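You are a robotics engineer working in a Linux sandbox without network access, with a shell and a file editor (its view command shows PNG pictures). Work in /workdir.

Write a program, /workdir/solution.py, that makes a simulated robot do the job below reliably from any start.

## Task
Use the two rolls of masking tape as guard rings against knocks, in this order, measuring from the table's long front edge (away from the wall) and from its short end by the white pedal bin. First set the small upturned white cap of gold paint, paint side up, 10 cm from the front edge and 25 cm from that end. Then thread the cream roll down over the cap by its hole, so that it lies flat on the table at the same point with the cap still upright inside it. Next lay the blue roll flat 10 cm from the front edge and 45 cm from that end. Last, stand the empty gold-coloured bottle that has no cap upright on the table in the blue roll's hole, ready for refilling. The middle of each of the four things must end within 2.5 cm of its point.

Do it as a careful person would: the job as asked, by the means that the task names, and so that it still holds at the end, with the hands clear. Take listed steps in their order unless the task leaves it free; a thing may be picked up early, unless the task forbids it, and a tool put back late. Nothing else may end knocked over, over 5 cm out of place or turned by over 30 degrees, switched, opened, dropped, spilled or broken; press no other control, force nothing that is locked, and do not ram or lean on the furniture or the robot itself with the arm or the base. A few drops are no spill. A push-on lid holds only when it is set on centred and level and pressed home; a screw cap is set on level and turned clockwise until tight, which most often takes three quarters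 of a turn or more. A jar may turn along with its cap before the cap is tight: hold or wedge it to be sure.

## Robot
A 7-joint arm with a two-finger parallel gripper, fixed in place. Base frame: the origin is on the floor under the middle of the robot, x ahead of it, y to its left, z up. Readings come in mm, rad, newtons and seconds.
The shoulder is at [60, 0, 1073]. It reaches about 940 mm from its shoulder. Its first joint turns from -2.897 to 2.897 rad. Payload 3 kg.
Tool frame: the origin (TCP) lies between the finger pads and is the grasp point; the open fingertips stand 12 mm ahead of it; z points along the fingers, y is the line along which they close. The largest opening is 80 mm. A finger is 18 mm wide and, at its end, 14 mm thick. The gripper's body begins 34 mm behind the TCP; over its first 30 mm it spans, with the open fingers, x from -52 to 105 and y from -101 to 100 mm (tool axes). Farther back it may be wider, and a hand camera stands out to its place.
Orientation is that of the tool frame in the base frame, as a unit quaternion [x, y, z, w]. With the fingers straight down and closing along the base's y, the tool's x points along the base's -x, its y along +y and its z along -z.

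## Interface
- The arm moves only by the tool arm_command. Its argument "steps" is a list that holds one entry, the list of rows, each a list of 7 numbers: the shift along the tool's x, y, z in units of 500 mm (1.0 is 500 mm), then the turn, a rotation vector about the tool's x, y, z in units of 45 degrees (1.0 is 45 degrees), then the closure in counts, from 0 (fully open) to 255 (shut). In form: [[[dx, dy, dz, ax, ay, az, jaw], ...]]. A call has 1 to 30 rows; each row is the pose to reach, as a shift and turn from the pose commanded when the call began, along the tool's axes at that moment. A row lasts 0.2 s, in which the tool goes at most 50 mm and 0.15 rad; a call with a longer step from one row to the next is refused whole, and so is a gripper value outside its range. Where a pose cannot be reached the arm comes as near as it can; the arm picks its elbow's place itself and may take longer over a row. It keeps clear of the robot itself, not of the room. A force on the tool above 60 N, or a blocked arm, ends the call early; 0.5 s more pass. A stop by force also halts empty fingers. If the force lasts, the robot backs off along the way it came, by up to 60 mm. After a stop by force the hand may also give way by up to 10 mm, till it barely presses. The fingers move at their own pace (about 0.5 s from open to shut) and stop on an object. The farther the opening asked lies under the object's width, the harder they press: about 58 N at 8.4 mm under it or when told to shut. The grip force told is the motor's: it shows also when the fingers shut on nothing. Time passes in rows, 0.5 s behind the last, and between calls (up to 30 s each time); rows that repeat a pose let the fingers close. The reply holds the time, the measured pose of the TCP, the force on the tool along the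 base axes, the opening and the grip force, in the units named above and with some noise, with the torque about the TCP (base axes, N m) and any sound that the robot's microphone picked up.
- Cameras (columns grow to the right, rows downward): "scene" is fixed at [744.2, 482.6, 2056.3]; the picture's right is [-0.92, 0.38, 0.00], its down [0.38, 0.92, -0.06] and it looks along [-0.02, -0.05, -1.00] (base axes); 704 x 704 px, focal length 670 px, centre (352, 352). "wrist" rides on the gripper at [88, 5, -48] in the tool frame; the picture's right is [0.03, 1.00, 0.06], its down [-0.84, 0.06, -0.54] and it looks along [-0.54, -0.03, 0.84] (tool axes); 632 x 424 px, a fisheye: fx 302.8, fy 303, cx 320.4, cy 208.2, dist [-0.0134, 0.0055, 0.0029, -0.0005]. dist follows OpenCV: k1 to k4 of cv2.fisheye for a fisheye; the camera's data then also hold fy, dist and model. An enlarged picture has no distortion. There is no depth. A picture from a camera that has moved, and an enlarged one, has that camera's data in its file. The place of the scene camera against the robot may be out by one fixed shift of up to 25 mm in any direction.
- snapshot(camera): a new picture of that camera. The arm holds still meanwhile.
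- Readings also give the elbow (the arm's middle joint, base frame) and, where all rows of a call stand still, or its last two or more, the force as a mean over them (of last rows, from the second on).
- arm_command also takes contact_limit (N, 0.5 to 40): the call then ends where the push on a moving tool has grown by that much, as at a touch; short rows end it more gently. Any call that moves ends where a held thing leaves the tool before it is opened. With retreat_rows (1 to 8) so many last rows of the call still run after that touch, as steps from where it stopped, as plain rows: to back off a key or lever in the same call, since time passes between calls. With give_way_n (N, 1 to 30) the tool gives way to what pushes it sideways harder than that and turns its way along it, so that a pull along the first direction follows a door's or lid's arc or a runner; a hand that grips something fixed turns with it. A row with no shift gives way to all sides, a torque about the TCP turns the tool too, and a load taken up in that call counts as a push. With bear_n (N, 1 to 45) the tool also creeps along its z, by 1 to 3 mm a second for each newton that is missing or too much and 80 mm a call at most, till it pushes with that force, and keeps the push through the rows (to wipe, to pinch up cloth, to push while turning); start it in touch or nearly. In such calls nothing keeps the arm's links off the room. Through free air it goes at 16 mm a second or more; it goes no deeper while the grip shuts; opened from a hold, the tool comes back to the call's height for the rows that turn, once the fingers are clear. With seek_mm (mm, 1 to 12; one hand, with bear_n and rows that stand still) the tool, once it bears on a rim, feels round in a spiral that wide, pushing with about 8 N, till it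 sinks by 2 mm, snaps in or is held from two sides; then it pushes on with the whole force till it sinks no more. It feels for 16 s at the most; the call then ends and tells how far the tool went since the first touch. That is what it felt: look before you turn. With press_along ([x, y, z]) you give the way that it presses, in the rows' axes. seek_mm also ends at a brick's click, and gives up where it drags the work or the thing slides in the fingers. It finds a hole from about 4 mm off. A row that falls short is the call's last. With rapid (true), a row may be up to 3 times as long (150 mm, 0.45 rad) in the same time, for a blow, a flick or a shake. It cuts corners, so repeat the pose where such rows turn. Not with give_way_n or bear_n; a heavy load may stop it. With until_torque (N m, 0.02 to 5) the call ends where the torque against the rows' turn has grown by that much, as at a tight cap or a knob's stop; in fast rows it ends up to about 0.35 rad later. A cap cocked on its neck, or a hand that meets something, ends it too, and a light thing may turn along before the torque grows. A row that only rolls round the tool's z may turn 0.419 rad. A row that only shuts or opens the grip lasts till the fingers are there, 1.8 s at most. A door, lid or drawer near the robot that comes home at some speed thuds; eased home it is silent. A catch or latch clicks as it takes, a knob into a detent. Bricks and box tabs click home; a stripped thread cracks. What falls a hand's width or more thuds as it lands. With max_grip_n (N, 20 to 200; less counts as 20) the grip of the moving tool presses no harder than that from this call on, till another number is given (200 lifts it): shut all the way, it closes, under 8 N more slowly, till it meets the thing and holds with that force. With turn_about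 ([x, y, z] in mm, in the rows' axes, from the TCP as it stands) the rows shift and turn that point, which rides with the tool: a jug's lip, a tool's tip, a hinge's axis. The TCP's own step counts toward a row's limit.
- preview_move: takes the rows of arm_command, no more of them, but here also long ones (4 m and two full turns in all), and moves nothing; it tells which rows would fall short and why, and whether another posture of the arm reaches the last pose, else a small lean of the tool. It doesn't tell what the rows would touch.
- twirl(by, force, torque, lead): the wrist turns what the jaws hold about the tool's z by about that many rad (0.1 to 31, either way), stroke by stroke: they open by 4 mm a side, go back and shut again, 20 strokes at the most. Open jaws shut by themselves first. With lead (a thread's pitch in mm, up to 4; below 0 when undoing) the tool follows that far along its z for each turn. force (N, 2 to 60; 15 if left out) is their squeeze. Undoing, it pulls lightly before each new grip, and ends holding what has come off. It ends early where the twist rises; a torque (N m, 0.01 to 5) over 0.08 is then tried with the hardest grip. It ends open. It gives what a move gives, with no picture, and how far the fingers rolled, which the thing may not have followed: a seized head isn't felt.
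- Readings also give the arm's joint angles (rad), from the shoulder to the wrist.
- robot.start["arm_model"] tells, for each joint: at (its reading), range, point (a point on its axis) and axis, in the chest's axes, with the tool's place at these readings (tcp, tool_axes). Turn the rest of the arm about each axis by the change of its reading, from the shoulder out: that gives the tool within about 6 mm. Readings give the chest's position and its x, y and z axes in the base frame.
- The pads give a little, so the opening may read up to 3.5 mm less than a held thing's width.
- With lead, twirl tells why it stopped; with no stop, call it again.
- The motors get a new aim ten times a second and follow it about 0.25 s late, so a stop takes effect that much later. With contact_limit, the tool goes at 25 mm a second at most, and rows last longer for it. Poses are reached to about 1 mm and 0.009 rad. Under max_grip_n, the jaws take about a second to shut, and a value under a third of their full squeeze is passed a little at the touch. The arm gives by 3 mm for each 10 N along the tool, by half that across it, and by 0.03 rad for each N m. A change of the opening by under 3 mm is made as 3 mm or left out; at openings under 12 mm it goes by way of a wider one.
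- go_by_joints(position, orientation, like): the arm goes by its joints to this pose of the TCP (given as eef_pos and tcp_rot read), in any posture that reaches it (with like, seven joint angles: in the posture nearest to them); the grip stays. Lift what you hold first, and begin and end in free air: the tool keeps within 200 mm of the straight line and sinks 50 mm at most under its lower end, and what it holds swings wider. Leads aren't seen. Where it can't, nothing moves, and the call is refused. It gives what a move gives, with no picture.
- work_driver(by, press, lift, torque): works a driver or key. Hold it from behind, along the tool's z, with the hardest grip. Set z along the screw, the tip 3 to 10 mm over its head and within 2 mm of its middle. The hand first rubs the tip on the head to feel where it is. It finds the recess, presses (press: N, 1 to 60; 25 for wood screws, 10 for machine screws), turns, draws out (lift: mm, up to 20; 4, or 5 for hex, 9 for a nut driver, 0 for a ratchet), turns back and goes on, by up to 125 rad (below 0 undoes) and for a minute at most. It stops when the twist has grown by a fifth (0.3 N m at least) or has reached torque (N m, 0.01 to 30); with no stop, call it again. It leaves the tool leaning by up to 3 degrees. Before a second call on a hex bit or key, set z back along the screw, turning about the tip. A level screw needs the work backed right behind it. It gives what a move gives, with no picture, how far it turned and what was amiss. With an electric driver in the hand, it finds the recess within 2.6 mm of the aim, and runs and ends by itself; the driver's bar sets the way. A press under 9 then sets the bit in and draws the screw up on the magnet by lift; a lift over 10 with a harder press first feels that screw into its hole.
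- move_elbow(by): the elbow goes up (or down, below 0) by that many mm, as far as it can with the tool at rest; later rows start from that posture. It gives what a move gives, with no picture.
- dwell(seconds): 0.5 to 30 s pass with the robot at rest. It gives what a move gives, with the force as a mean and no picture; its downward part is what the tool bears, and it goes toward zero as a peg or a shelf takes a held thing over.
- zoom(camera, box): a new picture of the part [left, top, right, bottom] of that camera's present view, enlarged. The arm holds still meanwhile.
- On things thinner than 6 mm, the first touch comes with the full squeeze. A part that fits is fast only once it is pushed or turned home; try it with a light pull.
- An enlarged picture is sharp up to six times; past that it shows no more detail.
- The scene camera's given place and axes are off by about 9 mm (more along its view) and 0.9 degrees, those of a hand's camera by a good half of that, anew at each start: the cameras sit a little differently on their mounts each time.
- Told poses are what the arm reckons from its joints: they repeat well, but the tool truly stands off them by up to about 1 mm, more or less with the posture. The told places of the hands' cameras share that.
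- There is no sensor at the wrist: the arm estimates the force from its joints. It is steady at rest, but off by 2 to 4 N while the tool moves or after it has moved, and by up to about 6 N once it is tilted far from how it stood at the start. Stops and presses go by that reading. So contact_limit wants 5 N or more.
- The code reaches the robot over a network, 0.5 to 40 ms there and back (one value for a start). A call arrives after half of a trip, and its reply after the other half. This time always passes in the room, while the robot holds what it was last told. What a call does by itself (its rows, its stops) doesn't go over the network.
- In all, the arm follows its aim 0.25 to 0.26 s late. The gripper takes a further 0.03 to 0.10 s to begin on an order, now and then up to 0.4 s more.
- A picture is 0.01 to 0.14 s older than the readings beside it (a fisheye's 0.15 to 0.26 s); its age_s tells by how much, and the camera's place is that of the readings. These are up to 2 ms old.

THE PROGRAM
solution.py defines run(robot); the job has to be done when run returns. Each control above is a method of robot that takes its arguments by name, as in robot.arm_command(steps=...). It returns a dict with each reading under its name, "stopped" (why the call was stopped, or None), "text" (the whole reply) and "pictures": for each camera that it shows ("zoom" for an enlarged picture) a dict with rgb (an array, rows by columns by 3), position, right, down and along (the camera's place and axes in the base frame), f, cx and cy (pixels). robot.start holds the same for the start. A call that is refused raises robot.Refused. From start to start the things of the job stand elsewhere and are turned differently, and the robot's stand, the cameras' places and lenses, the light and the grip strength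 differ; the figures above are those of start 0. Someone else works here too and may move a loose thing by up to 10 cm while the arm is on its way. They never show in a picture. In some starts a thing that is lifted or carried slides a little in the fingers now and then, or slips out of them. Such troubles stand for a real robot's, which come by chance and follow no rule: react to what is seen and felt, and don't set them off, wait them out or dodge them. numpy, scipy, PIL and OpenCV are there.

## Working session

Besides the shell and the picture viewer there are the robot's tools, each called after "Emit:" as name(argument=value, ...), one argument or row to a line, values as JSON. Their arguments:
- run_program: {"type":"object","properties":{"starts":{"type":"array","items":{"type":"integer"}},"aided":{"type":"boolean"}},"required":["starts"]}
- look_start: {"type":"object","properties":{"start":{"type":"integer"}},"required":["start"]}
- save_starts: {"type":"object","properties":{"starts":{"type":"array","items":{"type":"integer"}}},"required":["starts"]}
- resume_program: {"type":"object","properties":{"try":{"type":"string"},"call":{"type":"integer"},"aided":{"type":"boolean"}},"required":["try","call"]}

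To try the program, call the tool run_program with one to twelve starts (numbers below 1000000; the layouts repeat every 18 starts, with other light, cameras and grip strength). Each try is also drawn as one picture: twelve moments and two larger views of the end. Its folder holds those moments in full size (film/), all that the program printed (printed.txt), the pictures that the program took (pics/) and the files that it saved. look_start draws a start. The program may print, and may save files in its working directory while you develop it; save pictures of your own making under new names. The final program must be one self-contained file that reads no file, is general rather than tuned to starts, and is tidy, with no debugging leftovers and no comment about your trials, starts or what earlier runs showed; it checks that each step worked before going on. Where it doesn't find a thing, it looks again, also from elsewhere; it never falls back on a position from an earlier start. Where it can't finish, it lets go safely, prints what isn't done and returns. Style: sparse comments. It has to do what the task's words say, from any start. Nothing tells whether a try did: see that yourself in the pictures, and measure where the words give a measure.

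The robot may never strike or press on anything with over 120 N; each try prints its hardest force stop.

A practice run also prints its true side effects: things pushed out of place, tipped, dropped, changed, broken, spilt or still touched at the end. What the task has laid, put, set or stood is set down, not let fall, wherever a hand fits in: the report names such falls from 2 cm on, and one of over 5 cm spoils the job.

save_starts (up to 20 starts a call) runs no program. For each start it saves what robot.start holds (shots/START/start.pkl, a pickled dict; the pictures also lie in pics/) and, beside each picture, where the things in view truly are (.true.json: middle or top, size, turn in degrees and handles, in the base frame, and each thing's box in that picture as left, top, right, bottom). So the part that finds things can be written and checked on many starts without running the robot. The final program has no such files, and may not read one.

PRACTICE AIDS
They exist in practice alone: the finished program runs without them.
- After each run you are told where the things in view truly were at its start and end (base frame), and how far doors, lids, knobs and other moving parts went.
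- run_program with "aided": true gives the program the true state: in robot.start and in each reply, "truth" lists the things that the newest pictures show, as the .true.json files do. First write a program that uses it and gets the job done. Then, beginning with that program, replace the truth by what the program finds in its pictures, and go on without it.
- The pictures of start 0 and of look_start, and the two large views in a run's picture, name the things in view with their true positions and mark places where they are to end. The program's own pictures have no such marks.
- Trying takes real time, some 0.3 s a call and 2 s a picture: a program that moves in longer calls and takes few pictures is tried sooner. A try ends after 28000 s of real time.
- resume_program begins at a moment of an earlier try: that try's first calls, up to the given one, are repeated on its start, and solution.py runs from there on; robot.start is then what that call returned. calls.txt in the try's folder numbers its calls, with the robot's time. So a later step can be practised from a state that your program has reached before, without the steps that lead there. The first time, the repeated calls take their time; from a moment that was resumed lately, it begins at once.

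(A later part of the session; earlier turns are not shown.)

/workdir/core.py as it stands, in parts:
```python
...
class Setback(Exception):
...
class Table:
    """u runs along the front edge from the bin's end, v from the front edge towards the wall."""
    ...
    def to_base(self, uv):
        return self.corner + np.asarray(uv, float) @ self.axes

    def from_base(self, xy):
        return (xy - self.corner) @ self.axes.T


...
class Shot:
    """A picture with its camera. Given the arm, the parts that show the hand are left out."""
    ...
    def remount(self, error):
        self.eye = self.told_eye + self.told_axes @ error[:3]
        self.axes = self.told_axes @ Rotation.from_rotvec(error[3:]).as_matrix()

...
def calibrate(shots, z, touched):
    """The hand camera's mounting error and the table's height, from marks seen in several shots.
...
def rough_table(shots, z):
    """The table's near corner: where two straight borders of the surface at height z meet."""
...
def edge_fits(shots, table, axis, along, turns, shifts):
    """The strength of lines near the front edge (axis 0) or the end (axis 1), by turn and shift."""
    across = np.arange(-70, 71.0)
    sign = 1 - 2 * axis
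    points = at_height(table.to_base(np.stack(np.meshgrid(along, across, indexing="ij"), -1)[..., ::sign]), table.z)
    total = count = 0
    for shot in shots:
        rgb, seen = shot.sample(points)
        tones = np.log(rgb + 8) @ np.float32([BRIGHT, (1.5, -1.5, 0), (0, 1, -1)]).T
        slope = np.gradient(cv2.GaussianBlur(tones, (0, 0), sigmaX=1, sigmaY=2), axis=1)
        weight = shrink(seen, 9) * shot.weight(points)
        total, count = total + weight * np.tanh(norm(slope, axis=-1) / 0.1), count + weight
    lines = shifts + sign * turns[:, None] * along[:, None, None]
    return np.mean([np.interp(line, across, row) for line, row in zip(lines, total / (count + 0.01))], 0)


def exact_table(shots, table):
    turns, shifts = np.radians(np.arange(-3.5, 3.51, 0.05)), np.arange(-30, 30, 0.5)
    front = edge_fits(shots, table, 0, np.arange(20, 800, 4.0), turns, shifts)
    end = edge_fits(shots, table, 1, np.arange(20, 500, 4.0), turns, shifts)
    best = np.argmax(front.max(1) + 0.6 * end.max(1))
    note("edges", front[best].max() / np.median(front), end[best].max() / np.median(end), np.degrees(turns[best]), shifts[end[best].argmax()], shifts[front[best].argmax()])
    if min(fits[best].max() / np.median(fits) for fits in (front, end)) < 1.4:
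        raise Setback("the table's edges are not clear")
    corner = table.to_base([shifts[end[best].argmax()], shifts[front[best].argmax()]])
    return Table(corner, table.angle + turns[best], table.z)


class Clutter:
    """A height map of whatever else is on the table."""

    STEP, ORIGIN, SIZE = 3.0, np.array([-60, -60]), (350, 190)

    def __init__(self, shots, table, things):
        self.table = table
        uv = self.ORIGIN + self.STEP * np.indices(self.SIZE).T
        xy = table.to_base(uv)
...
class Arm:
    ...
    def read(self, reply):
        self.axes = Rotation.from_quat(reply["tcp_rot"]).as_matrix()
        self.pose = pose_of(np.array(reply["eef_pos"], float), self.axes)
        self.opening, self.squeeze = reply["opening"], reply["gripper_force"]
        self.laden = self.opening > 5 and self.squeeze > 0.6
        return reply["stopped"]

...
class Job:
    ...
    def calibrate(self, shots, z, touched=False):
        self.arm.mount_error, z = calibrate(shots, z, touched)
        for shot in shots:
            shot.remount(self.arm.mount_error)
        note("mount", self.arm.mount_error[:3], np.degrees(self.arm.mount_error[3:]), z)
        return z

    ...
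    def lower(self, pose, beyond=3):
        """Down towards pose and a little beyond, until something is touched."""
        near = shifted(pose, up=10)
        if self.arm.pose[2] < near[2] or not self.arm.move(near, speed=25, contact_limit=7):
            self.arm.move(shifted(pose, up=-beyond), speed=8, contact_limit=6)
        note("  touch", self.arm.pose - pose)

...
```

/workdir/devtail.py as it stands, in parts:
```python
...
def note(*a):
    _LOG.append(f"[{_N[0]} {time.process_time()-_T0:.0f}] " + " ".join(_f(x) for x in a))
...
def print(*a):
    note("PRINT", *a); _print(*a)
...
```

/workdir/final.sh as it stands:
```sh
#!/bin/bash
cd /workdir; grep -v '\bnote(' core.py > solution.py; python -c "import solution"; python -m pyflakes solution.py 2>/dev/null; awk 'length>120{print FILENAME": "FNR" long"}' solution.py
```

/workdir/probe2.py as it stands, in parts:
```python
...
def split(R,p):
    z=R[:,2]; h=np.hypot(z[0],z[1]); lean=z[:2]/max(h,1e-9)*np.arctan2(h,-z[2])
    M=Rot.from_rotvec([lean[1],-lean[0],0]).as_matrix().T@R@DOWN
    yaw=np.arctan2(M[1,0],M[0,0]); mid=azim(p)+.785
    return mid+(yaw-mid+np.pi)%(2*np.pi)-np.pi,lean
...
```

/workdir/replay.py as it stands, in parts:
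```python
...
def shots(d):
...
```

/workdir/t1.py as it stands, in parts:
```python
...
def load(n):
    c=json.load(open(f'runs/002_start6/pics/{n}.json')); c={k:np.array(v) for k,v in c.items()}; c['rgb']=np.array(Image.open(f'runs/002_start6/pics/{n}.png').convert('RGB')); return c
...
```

Emit:
resume_program(
  try="035_start208",
  call=32,
)

```text
start 208: the program ran to its end; ended at 74 s after 0 calls; force stops 0; side effects: none; picture: runs/039_start208/film.png
truly, at the start (base frame, mm): upturned cap of gold paint middle [448.0, 471.0, 779.0], turned -141.0 degrees; bare front strip top [760.0, 451.0, 769.0], turned 6.0 degrees; masking tape middle [56.0, 448.0, 782.0], turned 35.0 degrees; masking tape middle [598.0, 500.0, 782.0], turned 52.0 degrees; empty uncapped paint bottle middle [601.0, 355.0, 817.0], turned -125.0 degrees; turntable plate middle [359.0, 645.0, 812.0], turned to -0.0 degrees (shut 0.0, open 360.0); wooden stir stick middle [142.0, 518.0, 770.0], turned -18.0 degrees; turntable stand middle [359.0, 645.0, 786.0], turned -51.0 degrees
truly, at the end (base frame, mm): upturned cap of gold paint middle [448.0, 471.0, 779.0], turned -141.0 degrees; bare front strip top [760.0, 451.0, 769.0], turned 6.0 degrees; masking tape middle [56.0, 448.0, 782.0], turned 35.0 degrees; masking tape middle [598.0, 500.0, 782.0], turned 52.0 degrees; empty uncapped paint bottle middle [601.0, 355.0, 817.0], turned -125.0 degrees; wooden stir stick middle [142.0, 518.0, 770.0], turned -18.0 degrees; stubby yellow brush middle [140.0, 603.0, 776.0], turned -19.0 degrees; turntable stand middle [359.0, 645.0, 786.0], turned -51.0 degrees; turntable plate middle [359.0, 645.0, 812.0], turned to -0.0 degrees (shut 0.0, open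 360.0); fine black brush middle [81.0, 662.0, 772.0], turned 15.0 degrees; wide red brush middle [96.0, 722.0, 774.0], turned 20.0 degrees; white mixing cup middle [532.0, 645.0, 786.0], turned 66.0 degrees; rinse jar middle [372.0, 793.0, 814.0], turned -14.0 degrees
truly, parts that move: turntable plate turns from 0 (shut) to 360 (open) degrees: -0 at the start, -0 to -0 on the way, -0 at the end
stopped in row 9: the force on the tool changed by as much as was asked; the commanded pose now lies on the row's line, as far along as the tool got
t: 73.9
eef_pos: [222.8, 377.5, 781.7]
tcp_rot: [0.982, -0.19, -0.001, 0.0]
wrist_force: [-0.3, 0.8, 1.3]
ft_torque: [-0.03, -0.21, -0.05]
opening: 29.9
gripper_force: 0.0
joint angles: [0.698, 0.33, 0.354, 2.635, -0.522, 0.225, -1.213]
elbow: [175.9, 134.9, 1347.1]
joints allow a turn about the tool's z of: [4.363, -2.967]
chest position: [0.1, 0.0, 1073.0]
chest axes: [[1.0, 0.0, 0.0], [0.0, 1.0, 0.0], [0.0, 0.0, 1.0]]
stopped in row 9: the force on the tool changed by as much as was asked; the commanded pose now lies on the row's line, as far along as the tool got
```

Emit:
resume_program(
  try="035_start208",
  call=47,
)

```text
start 208: the program ran to its end; ended at 102 s after 0 calls; force stops 1, the hardest at 60 N; side effects: gold cap is still touched; picture: runs/040_start208/film.png
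truly, at the start (base frame, mm): upturned cap of gold paint middle [448.0, 471.0, 779.0], turned -141.0 degrees; bare front strip top [760.0, 451.0, 769.0], turned 6.0 degrees; masking tape middle [56.0, 448.0, 782.0], turned 35.0 degrees; masking tape middle [598.0, 500.0, 782.0], turned 52.0 degrees; empty uncapped paint bottle middle [601.0, 355.0, 817.0], turned -125.0 degrees; turntable plate middle [359.0, 645.0, 812.0], turned to -0.0 degrees (shut 0.0, open 360.0); wooden stir stick middle [142.0, 518.0, 770.0], turned -18.0 degrees; turntable stand middle [359.0, 645.0, 786.0], turned -51.0 degrees
truly, at the end (base frame, mm): upturned cap of gold paint middle [233.0, 369.0, 779.0], turned -141.0 degrees; bare front strip top [760.0, 451.0, 769.0], turned 6.0 degrees; masking tape middle [56.0, 448.0, 782.0], turned 35.0 degrees; masking tape middle [598.0, 500.0, 782.0], turned 52.0 degrees; empty uncapped paint bottle middle [601.0, 355.0, 817.0], turned -125.0 degrees; wooden stir stick middle [142.0, 518.0, 770.0], turned -18.0 degrees; stubby yellow brush middle [140.0, 603.0, 776.0], turned -19.0 degrees; turntable stand middle [359.0, 645.0, 786.0], turned -51.0 degrees; turntable plate middle [359.0, 645.0, 812.0], turned to -0.0 degrees (shut 0.0, open 360.0); fine black brush middle [81.0, 662.0, 772.0], turned 15.0 degrees; wide red brush middle [96.0, 722.0, 774.0], turned 20.0 degrees; white mixing cup middle [532.0, 645.0, 786.0], turned 66.0 degrees; rinse jar middle [372.0, 793.0, 814.0], turned -14.0 degrees
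truly, parts that move: turntable plate turns from 0 (shut) to 360 (open) degrees: -0 at the start, -0 to -0 on the way, -0 at the end
stopped in row 8: the force on the tool passed its limit at 60 N (the readings are from after the stop); the commanded pose is now the measured one
t: 102.5
eef_pos: [233.7, 369.2, 785.9]
tcp_rot: [0.941, -0.339, 0.0, 0.002]
wrist_force: [1.1, 2.0, -1.2]
ft_torque: [-0.13, 0.01, -0.04]
opening: 31.2
gripper_force: 18.5
joint angles: [0.628, 0.314, 0.391, 2.646, -0.527, 0.237, -0.932]
elbow: [178.9, 125.9, 1350.1]
joints allow a turn about the tool's z of: [4.189, -3.142]
chest position: [-0.0, -0.1, 1073.0]
chest axes: [[1.0, 0.0, 0.0001], [0.0, 1.0, 0.0001], [-0.0001, -0.0001, 1.0]]
stops so far: 1, the hardest at 60 N
stopped in row 8: the force on the tool passed its limit at 60 N (the readings are from after the stop); the commanded pose is now the measured one
```

```bash
cd /workdir && cat > solution.py <<'EOF'
import numpy as np
def run(robot):
    z0 = robot.start["eef_pos"][2]
    rng = np.random.default_rng(0)
    for speed in (7.3, 3.8, 11, 7.3, 3.8):
        out = []
        for k in range(8):
            n = int(round(13 / (0.2 * speed)))
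            rows = [[0, 0, float(13 * (i + 1) / n / 500), 0, 0, 0, 255] for i in range(n)]
            o = robot.arm_command(steps=[rows + rows[-1:]], contact_limit=6)
            s = o["stopped"] or "none"
            out.append((s.split("limit at ")[1][:5] if "passed its limit" in s else "soft" if "as was asked" in s else s[:20], o["eef_pos"][2]))
            up = z0 + rng.uniform(-0.8, 0.8) - o["eef_pos"][2]
            robot.arm_command(steps=[[[0, 0, float(-up * f / 500), 0, 0, 0, 255] for f in (0.5, 1, 1)]])
        print(speed, out)
EOF
```

```text
(no output)
```

Emit:
resume_program(
  try="035_start208",
  call=46,
)

```text
start 208: the program ran to its end; ended at 257 s after 80 calls; force stops 1, the hardest at 60 N; side effects: gold cap is still touched; picture: runs/041_start208/film.png
truly, at the start (base frame, mm): upturned cap of gold paint middle [448.0, 471.0, 779.0], turned -141.0 degrees; bare front strip top [760.0, 451.0, 769.0], turned 6.0 degrees; masking tape middle [56.0, 448.0, 782.0], turned 35.0 degrees; masking tape middle [598.0, 500.0, 782.0], turned 52.0 degrees; empty uncapped paint bottle middle [601.0, 355.0, 817.0], turned -125.0 degrees; turntable plate middle [359.0, 645.0, 812.0], turned to -0.0 degrees (shut 0.0, open 360.0); wooden stir stick middle [142.0, 518.0, 770.0], turned -18.0 degrees; turntable stand middle [359.0, 645.0, 786.0], turned -51.0 degrees
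truly, at the end (base frame, mm): upturned cap of gold paint middle [237.0, 368.0, 788.0], turned -142.0 degrees; bare front strip top [760.0, 451.0, 769.0], turned 6.0 degrees; masking tape middle [56.0, 448.0, 782.0], turned 35.0 degrees; masking tape middle [598.0, 500.0, 782.0], turned 52.0 degrees; empty uncapped paint bottle middle [601.0, 355.0, 817.0], turned -125.0 degrees; wooden stir stick middle [142.0, 518.0, 770.0], turned -18.0 degrees; stubby yellow brush middle [140.0, 603.0, 776.0], turned -19.0 degrees; turntable plate middle [359.0, 645.0, 812.0], turned to -0.0 degrees (shut 0.0, open 360.0); turntable stand middle [359.0, 645.0, 786.0], turned -51.0 degrees; fine black brush middle [81.0, 662.0, 772.0], turned 15.0 degrees; wide red brush middle [96.0, 722.0, 774.0], turned 20.0 degrees; white mixing cup middle [532.0, 645.0, 786.0], turned 66.0 degrees; rinse jar middle [372.0, 793.0, 814.0], turned -14.0 degrees
truly, parts that move: turntable plate turns from 0 (shut) to 360 (open) degrees: -0 at the start, -0 to -0 on the way, -0 at the end
7.3 [('soft', 785.4), ('soft', 785.5), ('60 N ', 785.5), ('soft', 785.4), ('soft', 785.4), ('soft', 785.4), ('soft', 785.3), ('soft', 785.6)]
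3.8 [('soft', 785.5), ('soft', 785.6), ('soft', 785.4), ('soft', 785.5), ('soft', 785.6), ('soft', 785.4), ('soft', 785.2), ('soft', 785.6)]
11 [('soft', 785.4), ('soft', 785.3), ('soft', 785.4), ('soft', 785.3), ('soft', 785.5), ('soft', 785.4), ('soft', 785.4), ('soft', 785.7)]
7.3 [('soft', 785.3), ('soft', 785.5), ('soft', 785.2), ('soft', 785.3), ('soft', 785.5), ('soft', 785.6), ('soft', 785.4), ('soft', 785.5)]
3.8 [('soft', 785.3), ('soft', 785.6), ('soft', 785.4), ('soft', 785.4), ('soft', 785.4), ('soft', 785.6), ('soft', 785.3), ('soft', 785.4)]
```

```bash
cd /workdir && python - <<'EOF'
s=open('core.py').read()
def rep(old,new):
    global s
    assert s.count(old)==1,(s.count(old),old)
    s=s.replace(old,new)
rep("speed=8, contact_limit=6","speed=4, contact_limit=6")
a=s.index("def exact_table("); b=s.index("class Clutter:")
s=s[:a]+'''def exact_table(shots, table):
    """Fit both edges to the shots, again and again until they stay where they are."""
    turns, shifts = np.radians(np.arange(-5, 5.01, 0.05)), np.arange(-45, 45, 0.5)
    for _ in range(4):
        front = edge_fits(shots, table, 0, np.arange(20, 800, 4.0), turns, shifts)
        end = edge_fits(shots, table, 1, np.arange(20, 500, 4.0), turns, shifts)
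        best = np.argmax(front.max(1) + 0.6 * end.max(1))
        shift = shifts[[end[best].argmax(), front[best].argmax()]]
        note("edges", front[best].max() / np.median(front), end[best].max() / np.median(end), np.degrees(turns[best]), *shift)
        table = Table(table.to_base(shift), table.angle + turns[best], table.z)
        if norm(shift) < 5 and min(fits[best].max() / np.median(fits) for fits in (front, end)) > 1.4:
            return table
    raise Setback("the table's edges are not clear")


'''+s[b:]
rep("across = np.arange(-70, 71.0)","across = np.arange(-100, 101.0)")
open('core.py','w').write(s)
EOF
cat > te.py <<'EOF'
import os; os.environ['OMP_NUM_THREADS']='1'; os.environ['OPENBLAS_NUM_THREADS']='1'
import pickle,glob,sys,time
from multiprocessing import Pool
NOTES=[]
exec(open('core.py').read()+"\ndef note(*a): NOTES.append(a)\n")
cv2.setNumThreads(1)
def one(f):
    r=pickle.load(open(f,'rb'))
    class R: start=r['start']
    arm=Arm(R); shots=[]
    strip=[t for t in r['start'].get('truth',[]) if 'strip' in t['name']]
    for k,kw,o in r['calls']:
        if k=='snapshot': shots.append(Shot(o['pictures']['wrist'],arm))
        else: arm.read(o)
        if len(shots)==12: break
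    def cal(sh,z):
        e,z=calibrate(sh,z,False)
        for x in sh: x.remount(e)
        return z
    rough=rough_table(shots[:6],cal(shots[:6],760)); rough.z=cal(shots,rough.z)
    top=np.array(strip[0].get('top',strip[0].get('centre')))[:2]
    out=[]; rng=np.random.default_rng(0)
    NOTES.clear(); t0=time.process_time(); t=exact_table(shots,rough); dt=time.process_time()-t0; n=len(NOTES); last=NOTES[-1]
    for k in range(8):
        a=np.radians(rng.uniform(-6,6)); sh=rng.uniform(-25,25,2)+(250*a,-400*a)
        try: out.append(int(norm(exact_table(shots,Table(t.to_base(sh),t.angle+a,t.z)).to_base((450,100))-t.to_base((450,100)))))
        except Setback: out.append(-1)
    return f"{f[5:-8]:14} err {(t.from_base(top)-(780,125)).round(1)} n={n} {dt:.1f}s ratio {last[1]:.1f} {last[2]:.1f} perturbed {out}"
if __name__=="__main__":
    fs=sorted(sum((glob.glob(f'runs/{p}*/rec.pkl') for p in sys.argv[1:]),[]))
    with Pool(os.cpu_count()) as p:
        for l in p.imap(one,fs): print(l,flush=True)
EOF
nproc; python - <<'EOF'
import pickle
r=pickle.load(open('/workdir/runs/036_start212/rec.pkl','rb'))
print([t for t in r['start']['truth'] if 'strip' in t['name']])
EOF
timeout 560 python te.py 036 034 027 023
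```

```text
2
[{'name': 'bare front strip', 'top': [874.0, 342.0, 765.0], 'size': [1100.0, 240.0], 'yaw': -2.0}]
023_start36    err [0.9 1.9] n=2 0.3s ratio 3.8 8.3 perturbed [0, 70, 0, 0, 0, 0, 0, 0]
023_start37    err [-0.1 -0. ] n=1 0.2s ratio 3.6 8.4 perturbed [0, 69, 0, 0, 0, 0, 0, 0]
023_start38    err [ 0.6 -2.2] n=2 0.3s ratio 3.5 6.0 perturbed [0, -1, 0, 0, 0, 0, 0, 0]
023_start39    err [ 0.3 -0.2] n=2 0.3s ratio 2.7 7.7 perturbed [0, 69, 0, 0, 0, 0, 0, 0]
023_start40    err [-0.7  0.4] n=1 0.2s ratio 3.3 6.3 perturbed [0, -1, 0, 96, 0, 0, 0, 0]
023_start41    err [ 0.7 -0.4] n=2 0.3s ratio 3.4 9.3 perturbed [0, 108, 0, 0, 0, 0, 1, 0]
023_start42    err [0.7 0.2] n=1 0.2s ratio 3.9 8.4 perturbed [0, 107, 0, 0, 0, 0, 0, 0]
023_start43    err [-0.2  2.3] n=2 0.3s ratio 4.1 9.0 perturbed [0, -1, 0, -1, 0, 0, 0, 0]
023_start44    err [-0.5  2.3] n=2 0.4s ratio 3.7 8.1 perturbed [0, 53, 0, 115, 0, 0, 0, 0]
023_start45    err [-0.5 -0. ] n=2 0.4s ratio 4.2 9.4 perturbed [0, 107, 0, 0, 0, 0, 0, 0]
023_start46    err [ 1.1 -1.1] n=2 0.3s ratio 3.9 6.8 perturbed [0, -1, 0, 0, 0, 0, 0, 0]
023_start47    err [-0.3 -1.3] n=1 0.2s ratio 4.7 10.4 perturbed [0, 107, 0, 0, 0, 0, 0, 0]
027_start40    err [-0.6  0.2] n=2 0.3s ratio 3.6 6.4 perturbed [0, -1, 0, 95, 0, 0, 0, 0]
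027_start48    err [ 0.8 -1.2] n=2 0.3s ratio 3.5 9.5 perturbed [0, 52, 0, 0, 0, 0, 1, 0]
027_start49    err [-0.1  1.3] n=2 0.3s ratio 3.7 7.2 perturbed [0, -1, 0, 0, 0, 0, 0, 0]
027_start50    err [-0.1 -0.4] n=2 0.3s ratio 3.8 8.8 perturbed [0, -1, 0, 0, 0, 0, 0, 0]
027_start51    err [0.4 0.5] n=2 0.3s ratio 3.8 8.0 perturbed [0, -1, 0, 0, 1, 0, 0, 0]
027_start52    err [-1.5  1.8] n=1 0.2s ratio 3.2 8.5 perturbed [0, 108, 0, 65, 0, 0, 0, 0]
027_start53    err [-1.2  0.1] n=2 0.3s ratio 3.9 10.9 perturbed [0, 107, 0, 0, 0, 0, 0, 0]
027_start59    err [-0.4  0.4] n=1 0.1s ratio 3.8 9.9 perturbed [0, 107, 0, 0, 0, 0, 0, 0]
027_start61    err [ 0.3 -0.8] n=2 0.3s ratio 4.3 8.4 perturbed [0, -1, 0, 88, 0, 0, 0, 0]
027_start62    err [ 1.1 -2. ] n=2 0.3s ratio 4.5 8.2 perturbed [0, 53, 0, 116, 0, 0, 0, 0]
034_start103   err [-0.  -1.4] n=2 0.3s ratio 4.3 8.9 perturbed [0, -1, 0, 126, 0, 0, 0, 0]
034_start13    err [0.8 0.1] n=1 0.2s ratio 4.7 9.6 perturbed [0, 108, 0, 0, 0, 0, 0, 0]
034_start23    err [ 1.9 -0.2] n=2 0.3s ratio 3.5 9.6 perturbed [0, 108, 0, 0, 0, 0, 0, 0]
034_start31    err [ 0.4 -0. ] n=2 0.4s ratio 3.0 8.1 perturbed [0, 108, 0, 49, 0, 0, 0, 0]
034_start5     err [1.1 0.4] n=1 0.1s ratio 3.6 7.0 perturbed [0, 108, 0, 0, 0, 0, 0, 0]
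034_start59    err [-0.3  2.4] n=2 0.3s ratio 3.8 9.5 perturbed [0, 108, 0, 0, 0, 0, 0, 0]
036_start208   err [ 0.4 -0.5] n=2 0.3s ratio 3.8 7.9 perturbed [0, -1, 0, 0, 0, 0, 0, 0]
036_start212   err [ 1.7 -0.8] n=2 0.3s ratio 4.3 10.5 perturbed [0, -1, 0, 84, 0, 0, 0, 0]
```

```bash
cd /workdir && sed -i 's/np.radians(np.arange(-5, 5.01, 0.05)), np.arange(-45, 45, 0.5)/np.radians(np.arange(-6.5, 6.51, 0.05)), np.arange(-70, 70, 0.5)/; s/across = np.arange(-100, 101.0)/across = np.arange(-120, 121.0)/' core.py && python - <<'EOF'
s=open('te.py').read()
s=s.replace("""        except Setback: out.append(-1)
""","""        except Setback: out.append(-1)
        if out[-1]>3: out[-1]=(out[-1],round(float(NOTES[-1][1]),1),round(float(NOTES[-1][2]),1))
""").replace("for k in range(8):","for k in range(10):").replace("+(250*a,-400*a)","+(250*a,-400*a)+((0,0) if k<8 else ((0,100),(100,0))[k-8])")
open('te.py','w').write(s)
EOF
timeout 570 python te.py 036 034 027 023
```

```text
023_start36    err [0.9 1.9] n=2 0.5s ratio 3.9 8.8 perturbed [0, 0, 0, 0, 0, 0, 0, 0, 0, -1]
023_start37    err [-0.1 -0. ] n=1 0.4s ratio 3.6 8.9 perturbed [0, 0, 0, 0, 0, 0, 0, 0, 0, (109, 3.6, 1.9)]
023_start38    err [ 0.6 -2.2] n=2 0.5s ratio 3.6 6.8 perturbed [0, 0, 0, 0, 0, 0, 0, 0, (275, 2.5, 8.5), 0]
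023_start39    err [ 0.3 -0.2] n=2 0.5s ratio 2.7 7.6 perturbed [0, 0, 0, 0, 0, 0, 0, 0, 0, (134, 2.8, 1.9)]
023_start40    err [-0.7  0.4] n=1 0.3s ratio 3.3 6.4 perturbed [0, 0, 0, 0, 0, 0, 0, 0, (107, 1.6, 6.4), (180, 3.3, 1.7)]
023_start41    err [ 0.7 -0.4] n=2 0.5s ratio 3.4 9.6 perturbed [0, 0, 0, 0, 0, 0, 1, 0, (107, 1.7, 10.5), (174, 3.5, 1.7)]
023_start42    err [0.7 0.2] n=1 0.3s ratio 3.9 9.3 perturbed [0, 0, 0, 0, 0, 0, 0, 0, (107, 1.5, 8.9), (108, 3.9, 1.8)]
023_start43    err [-0.2  2.3] n=2 0.5s ratio 4.2 8.9 perturbed [0, 0, 0, 0, 0, 0, 0, 0, (107, 1.6, 9.0), (153, 4.1, 1.7)]
023_start44    err [-0.5  2.3] n=2 0.6s ratio 3.8 8.0 perturbed [0, 0, 0, 0, 0, 0, 0, 0, (108, 1.6, 8.0), (136, 3.8, 1.8)]
023_start45    err [-0.5 -0. ] n=2 0.4s ratio 4.2 9.1 perturbed [0, 0, 0, 0, 0, 0, 0, 0, (107, 1.5, 9.4), 0]
023_start46    err [ 1.1 -1.1] n=2 0.5s ratio 4.1 7.3 perturbed [0, 0, 0, 0, 0, 0, 0, 0, (276, 2.5, 7.0), (110, 3.9, 1.7)]
023_start47    err [-0.3 -1.3] n=1 0.2s ratio 4.9 11.0 perturbed [0, 0, 0, 0, 0, 0, 0, 0, (107, 1.6, 11.0), (191, 5.0, 1.8)]
027_start40    err [-0.6  0.2] n=2 0.5s ratio 3.6 6.6 perturbed [0, 0, 0, 0, 0, 0, 0, 0, (108, 1.6, 6.7), (176, 3.6, 1.6)]
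027_start48    err [ 0.8 -1.2] n=2 0.5s ratio 3.6 10.1 perturbed [0, 0, 0, 0, 0, 0, 1, 0, 0, (119, 3.9, 1.7)]
027_start49    err [-0.1  1.3] n=2 0.6s ratio 3.9 7.7 perturbed [0, 0, 0, 0, 0, 0, 0, 0, (108, 1.5, 8.0), (184, 4.0, 1.9)]
027_start50    err [-0.1 -0.4] n=2 0.5s ratio 3.9 9.4 perturbed [0, 0, 0, 0, 0, 0, 0, 0, (108, 1.8, 10.6), (269, 3.6, 4.4)]
027_start51    err [0.4 0.5] n=2 0.5s ratio 3.9 8.1 perturbed [0, 0, 0, 0, 1, 0, 0, 0, (108, 1.6, 7.2), 0]
027_start52    err [-1.5  1.8] n=1 0.3s ratio 3.2 8.7 perturbed [0, 0, 0, 0, 0, 0, 0, 0, (108, 1.4, 7.5), 0]
027_start53    err [-1.2  0.1] n=2 0.5s ratio 4.0 11.3 perturbed [0, 0, 0, 1, 0, 0, 0, 0, (107, 1.7, 12.6), (166, 3.8, 2.3)]
027_start59    err [-0.4  0.4] n=1 0.2s ratio 3.9 9.8 perturbed [0, 0, 0, 0, 0, 0, 0, 0, (107, 1.6, 10.4), (175, 3.9, 1.7)]
027_start61    err [ 0.3 -0.8] n=2 0.6s ratio 4.4 8.4 perturbed [0, 0, 0, 0, 0, 0, 0, 0, (108, 1.8, 8.7), (152, 4.5, 1.5)]
027_start62    err [ 1.1 -2. ] n=2 0.5s ratio 4.6 8.2 perturbed [0, 0, 0, 0, 0, 0, 0, 0, (108, 1.7, 8.1), (133, 4.6, 1.8)]
034_start103   err [-0.  -1.4] n=2 0.4s ratio 4.4 9.2 perturbed [0, 0, 0, 0, 0, 0, 0, 0, (108, 1.6, 9.1), (184, 4.5, 2.0)]
034_start13    err [0.8 0.1] n=1 0.3s ratio 4.8 10.4 perturbed [0, 0, 0, 0, 0, 0, 0, 0, (107, 1.5, 10.0), (185, 5.0, 1.9)]
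034_start23    err [ 1.9 -0.2] n=2 0.6s ratio 3.6 9.9 perturbed [0, 0, 0, 0, 0, 0, 0, 0, (108, 1.8, 10.5), (173, 3.6, 1.7)]
034_start31    err [ 0.4 -0. ] n=2 0.5s ratio 3.1 8.8 perturbed [0, 0, 0, 0, 0, 0, 0, 0, (107, 1.5, 8.5), (184, 3.1, 1.9)]
034_start5     err [1.1 0.4] n=1 0.3s ratio 3.6 7.1 perturbed [0, 0, 0, 0, 0, 0, 0, 0, (108, 1.5, 7.6), (175, 3.7, 1.7)]
034_start59    err [-0.3  2.4] n=2 0.5s ratio 3.8 9.7 perturbed [0, 0, 0, 0, 0, 0, 0, 0, (108, 1.6, 10.4), (174, 3.9, 1.8)]
036_start208   err [ 0.4 -0.5] n=2 0.5s ratio 4.1 8.4 perturbed [0, 0, 0, 0, 0, 0, 0, 0, (275, 2.5, 8.6), (109, 3.9, 1.9)]
036_start212   err [ 1.7 -0.8] n=2 0.5s ratio 4.4 11.2 perturbed [0, 0, 0, 0, 0, 0, 0, 0, (107, 1.8, 12.7), (269, 4.3, 4.4)]
```

```bash
cd /workdir && sed -i 's/for fits in (front, end)) > 1.4:/for fits in (front, end)) > 2:/' core.py && cp core.py core_v6.py && ./final.sh; cp solution.py solution_final3.py; md5sum solution.py; grep -n "note\b\|truth\|open(\|pickle\|INJECT\|PUSH" solution.py; diff solution_final2.py solution.py
```

```text
fd99e6ba2e5f78c173ac516a861d86b6  solution.py
403c403
<     across = np.arange(-70, 71.0)
---
>     across = np.arange(-120, 121.0)
418,425c418,428
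<     turns, shifts = np.radians(np.arange(-3.5, 3.51, 0.05)), np.arange(-30, 30, 0.5)
<     front = edge_fits(shots, table, 0, np.arange(20, 800, 4.0), turns, shifts)
<     end = edge_fits(shots, table, 1, np.arange(20, 500, 4.0), turns, shifts)
<     best = np.argmax(front.max(1) + 0.6 * end.max(1))
<     if min(fits[best].max() / np.median(fits) for fits in (front, end)) < 1.4:
<         raise Setback("the table's edges are not clear")
<     corner = table.to_base([shifts[end[best].argmax()], shifts[front[best].argmax()]])
<     return Table(corner, table.angle + turns[best], table.z)
---
>     """Fit both edges to the shots, again and again until they stay where they are."""
>     turns, shifts = np.radians(np.arange(-6.5, 6.51, 0.05)), np.arange(-70, 70, 0.5)
>     for _ in range(4):
>         front = edge_fits(shots, table, 0, np.arange(20, 800, 4.0), turns, shifts)
>         end = edge_fits(shots, table, 1, np.arange(20, 500, 4.0), turns, shifts)
>         best = np.argmax(front.max(1) + 0.6 * end.max(1))
>         shift = shifts[[end[best].argmax(), front[best].argmax()]]
>         table = Table(table.to_base(shift), table.angle + turns[best], table.z)
>         if norm(shift) < 5 and min(fits[best].max() / np.median(fits) for fits in (front, end)) > 2:
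>             return table
>     raise Setback("the table's edges are not clear")
1109c1112
<             self.arm.move(shifted(pose, up=-beyond), speed=8, contact_limit=6)
---
>             self.arm.move(shifted(pose, up=-beyond), speed=4, contact_limit=6)
```

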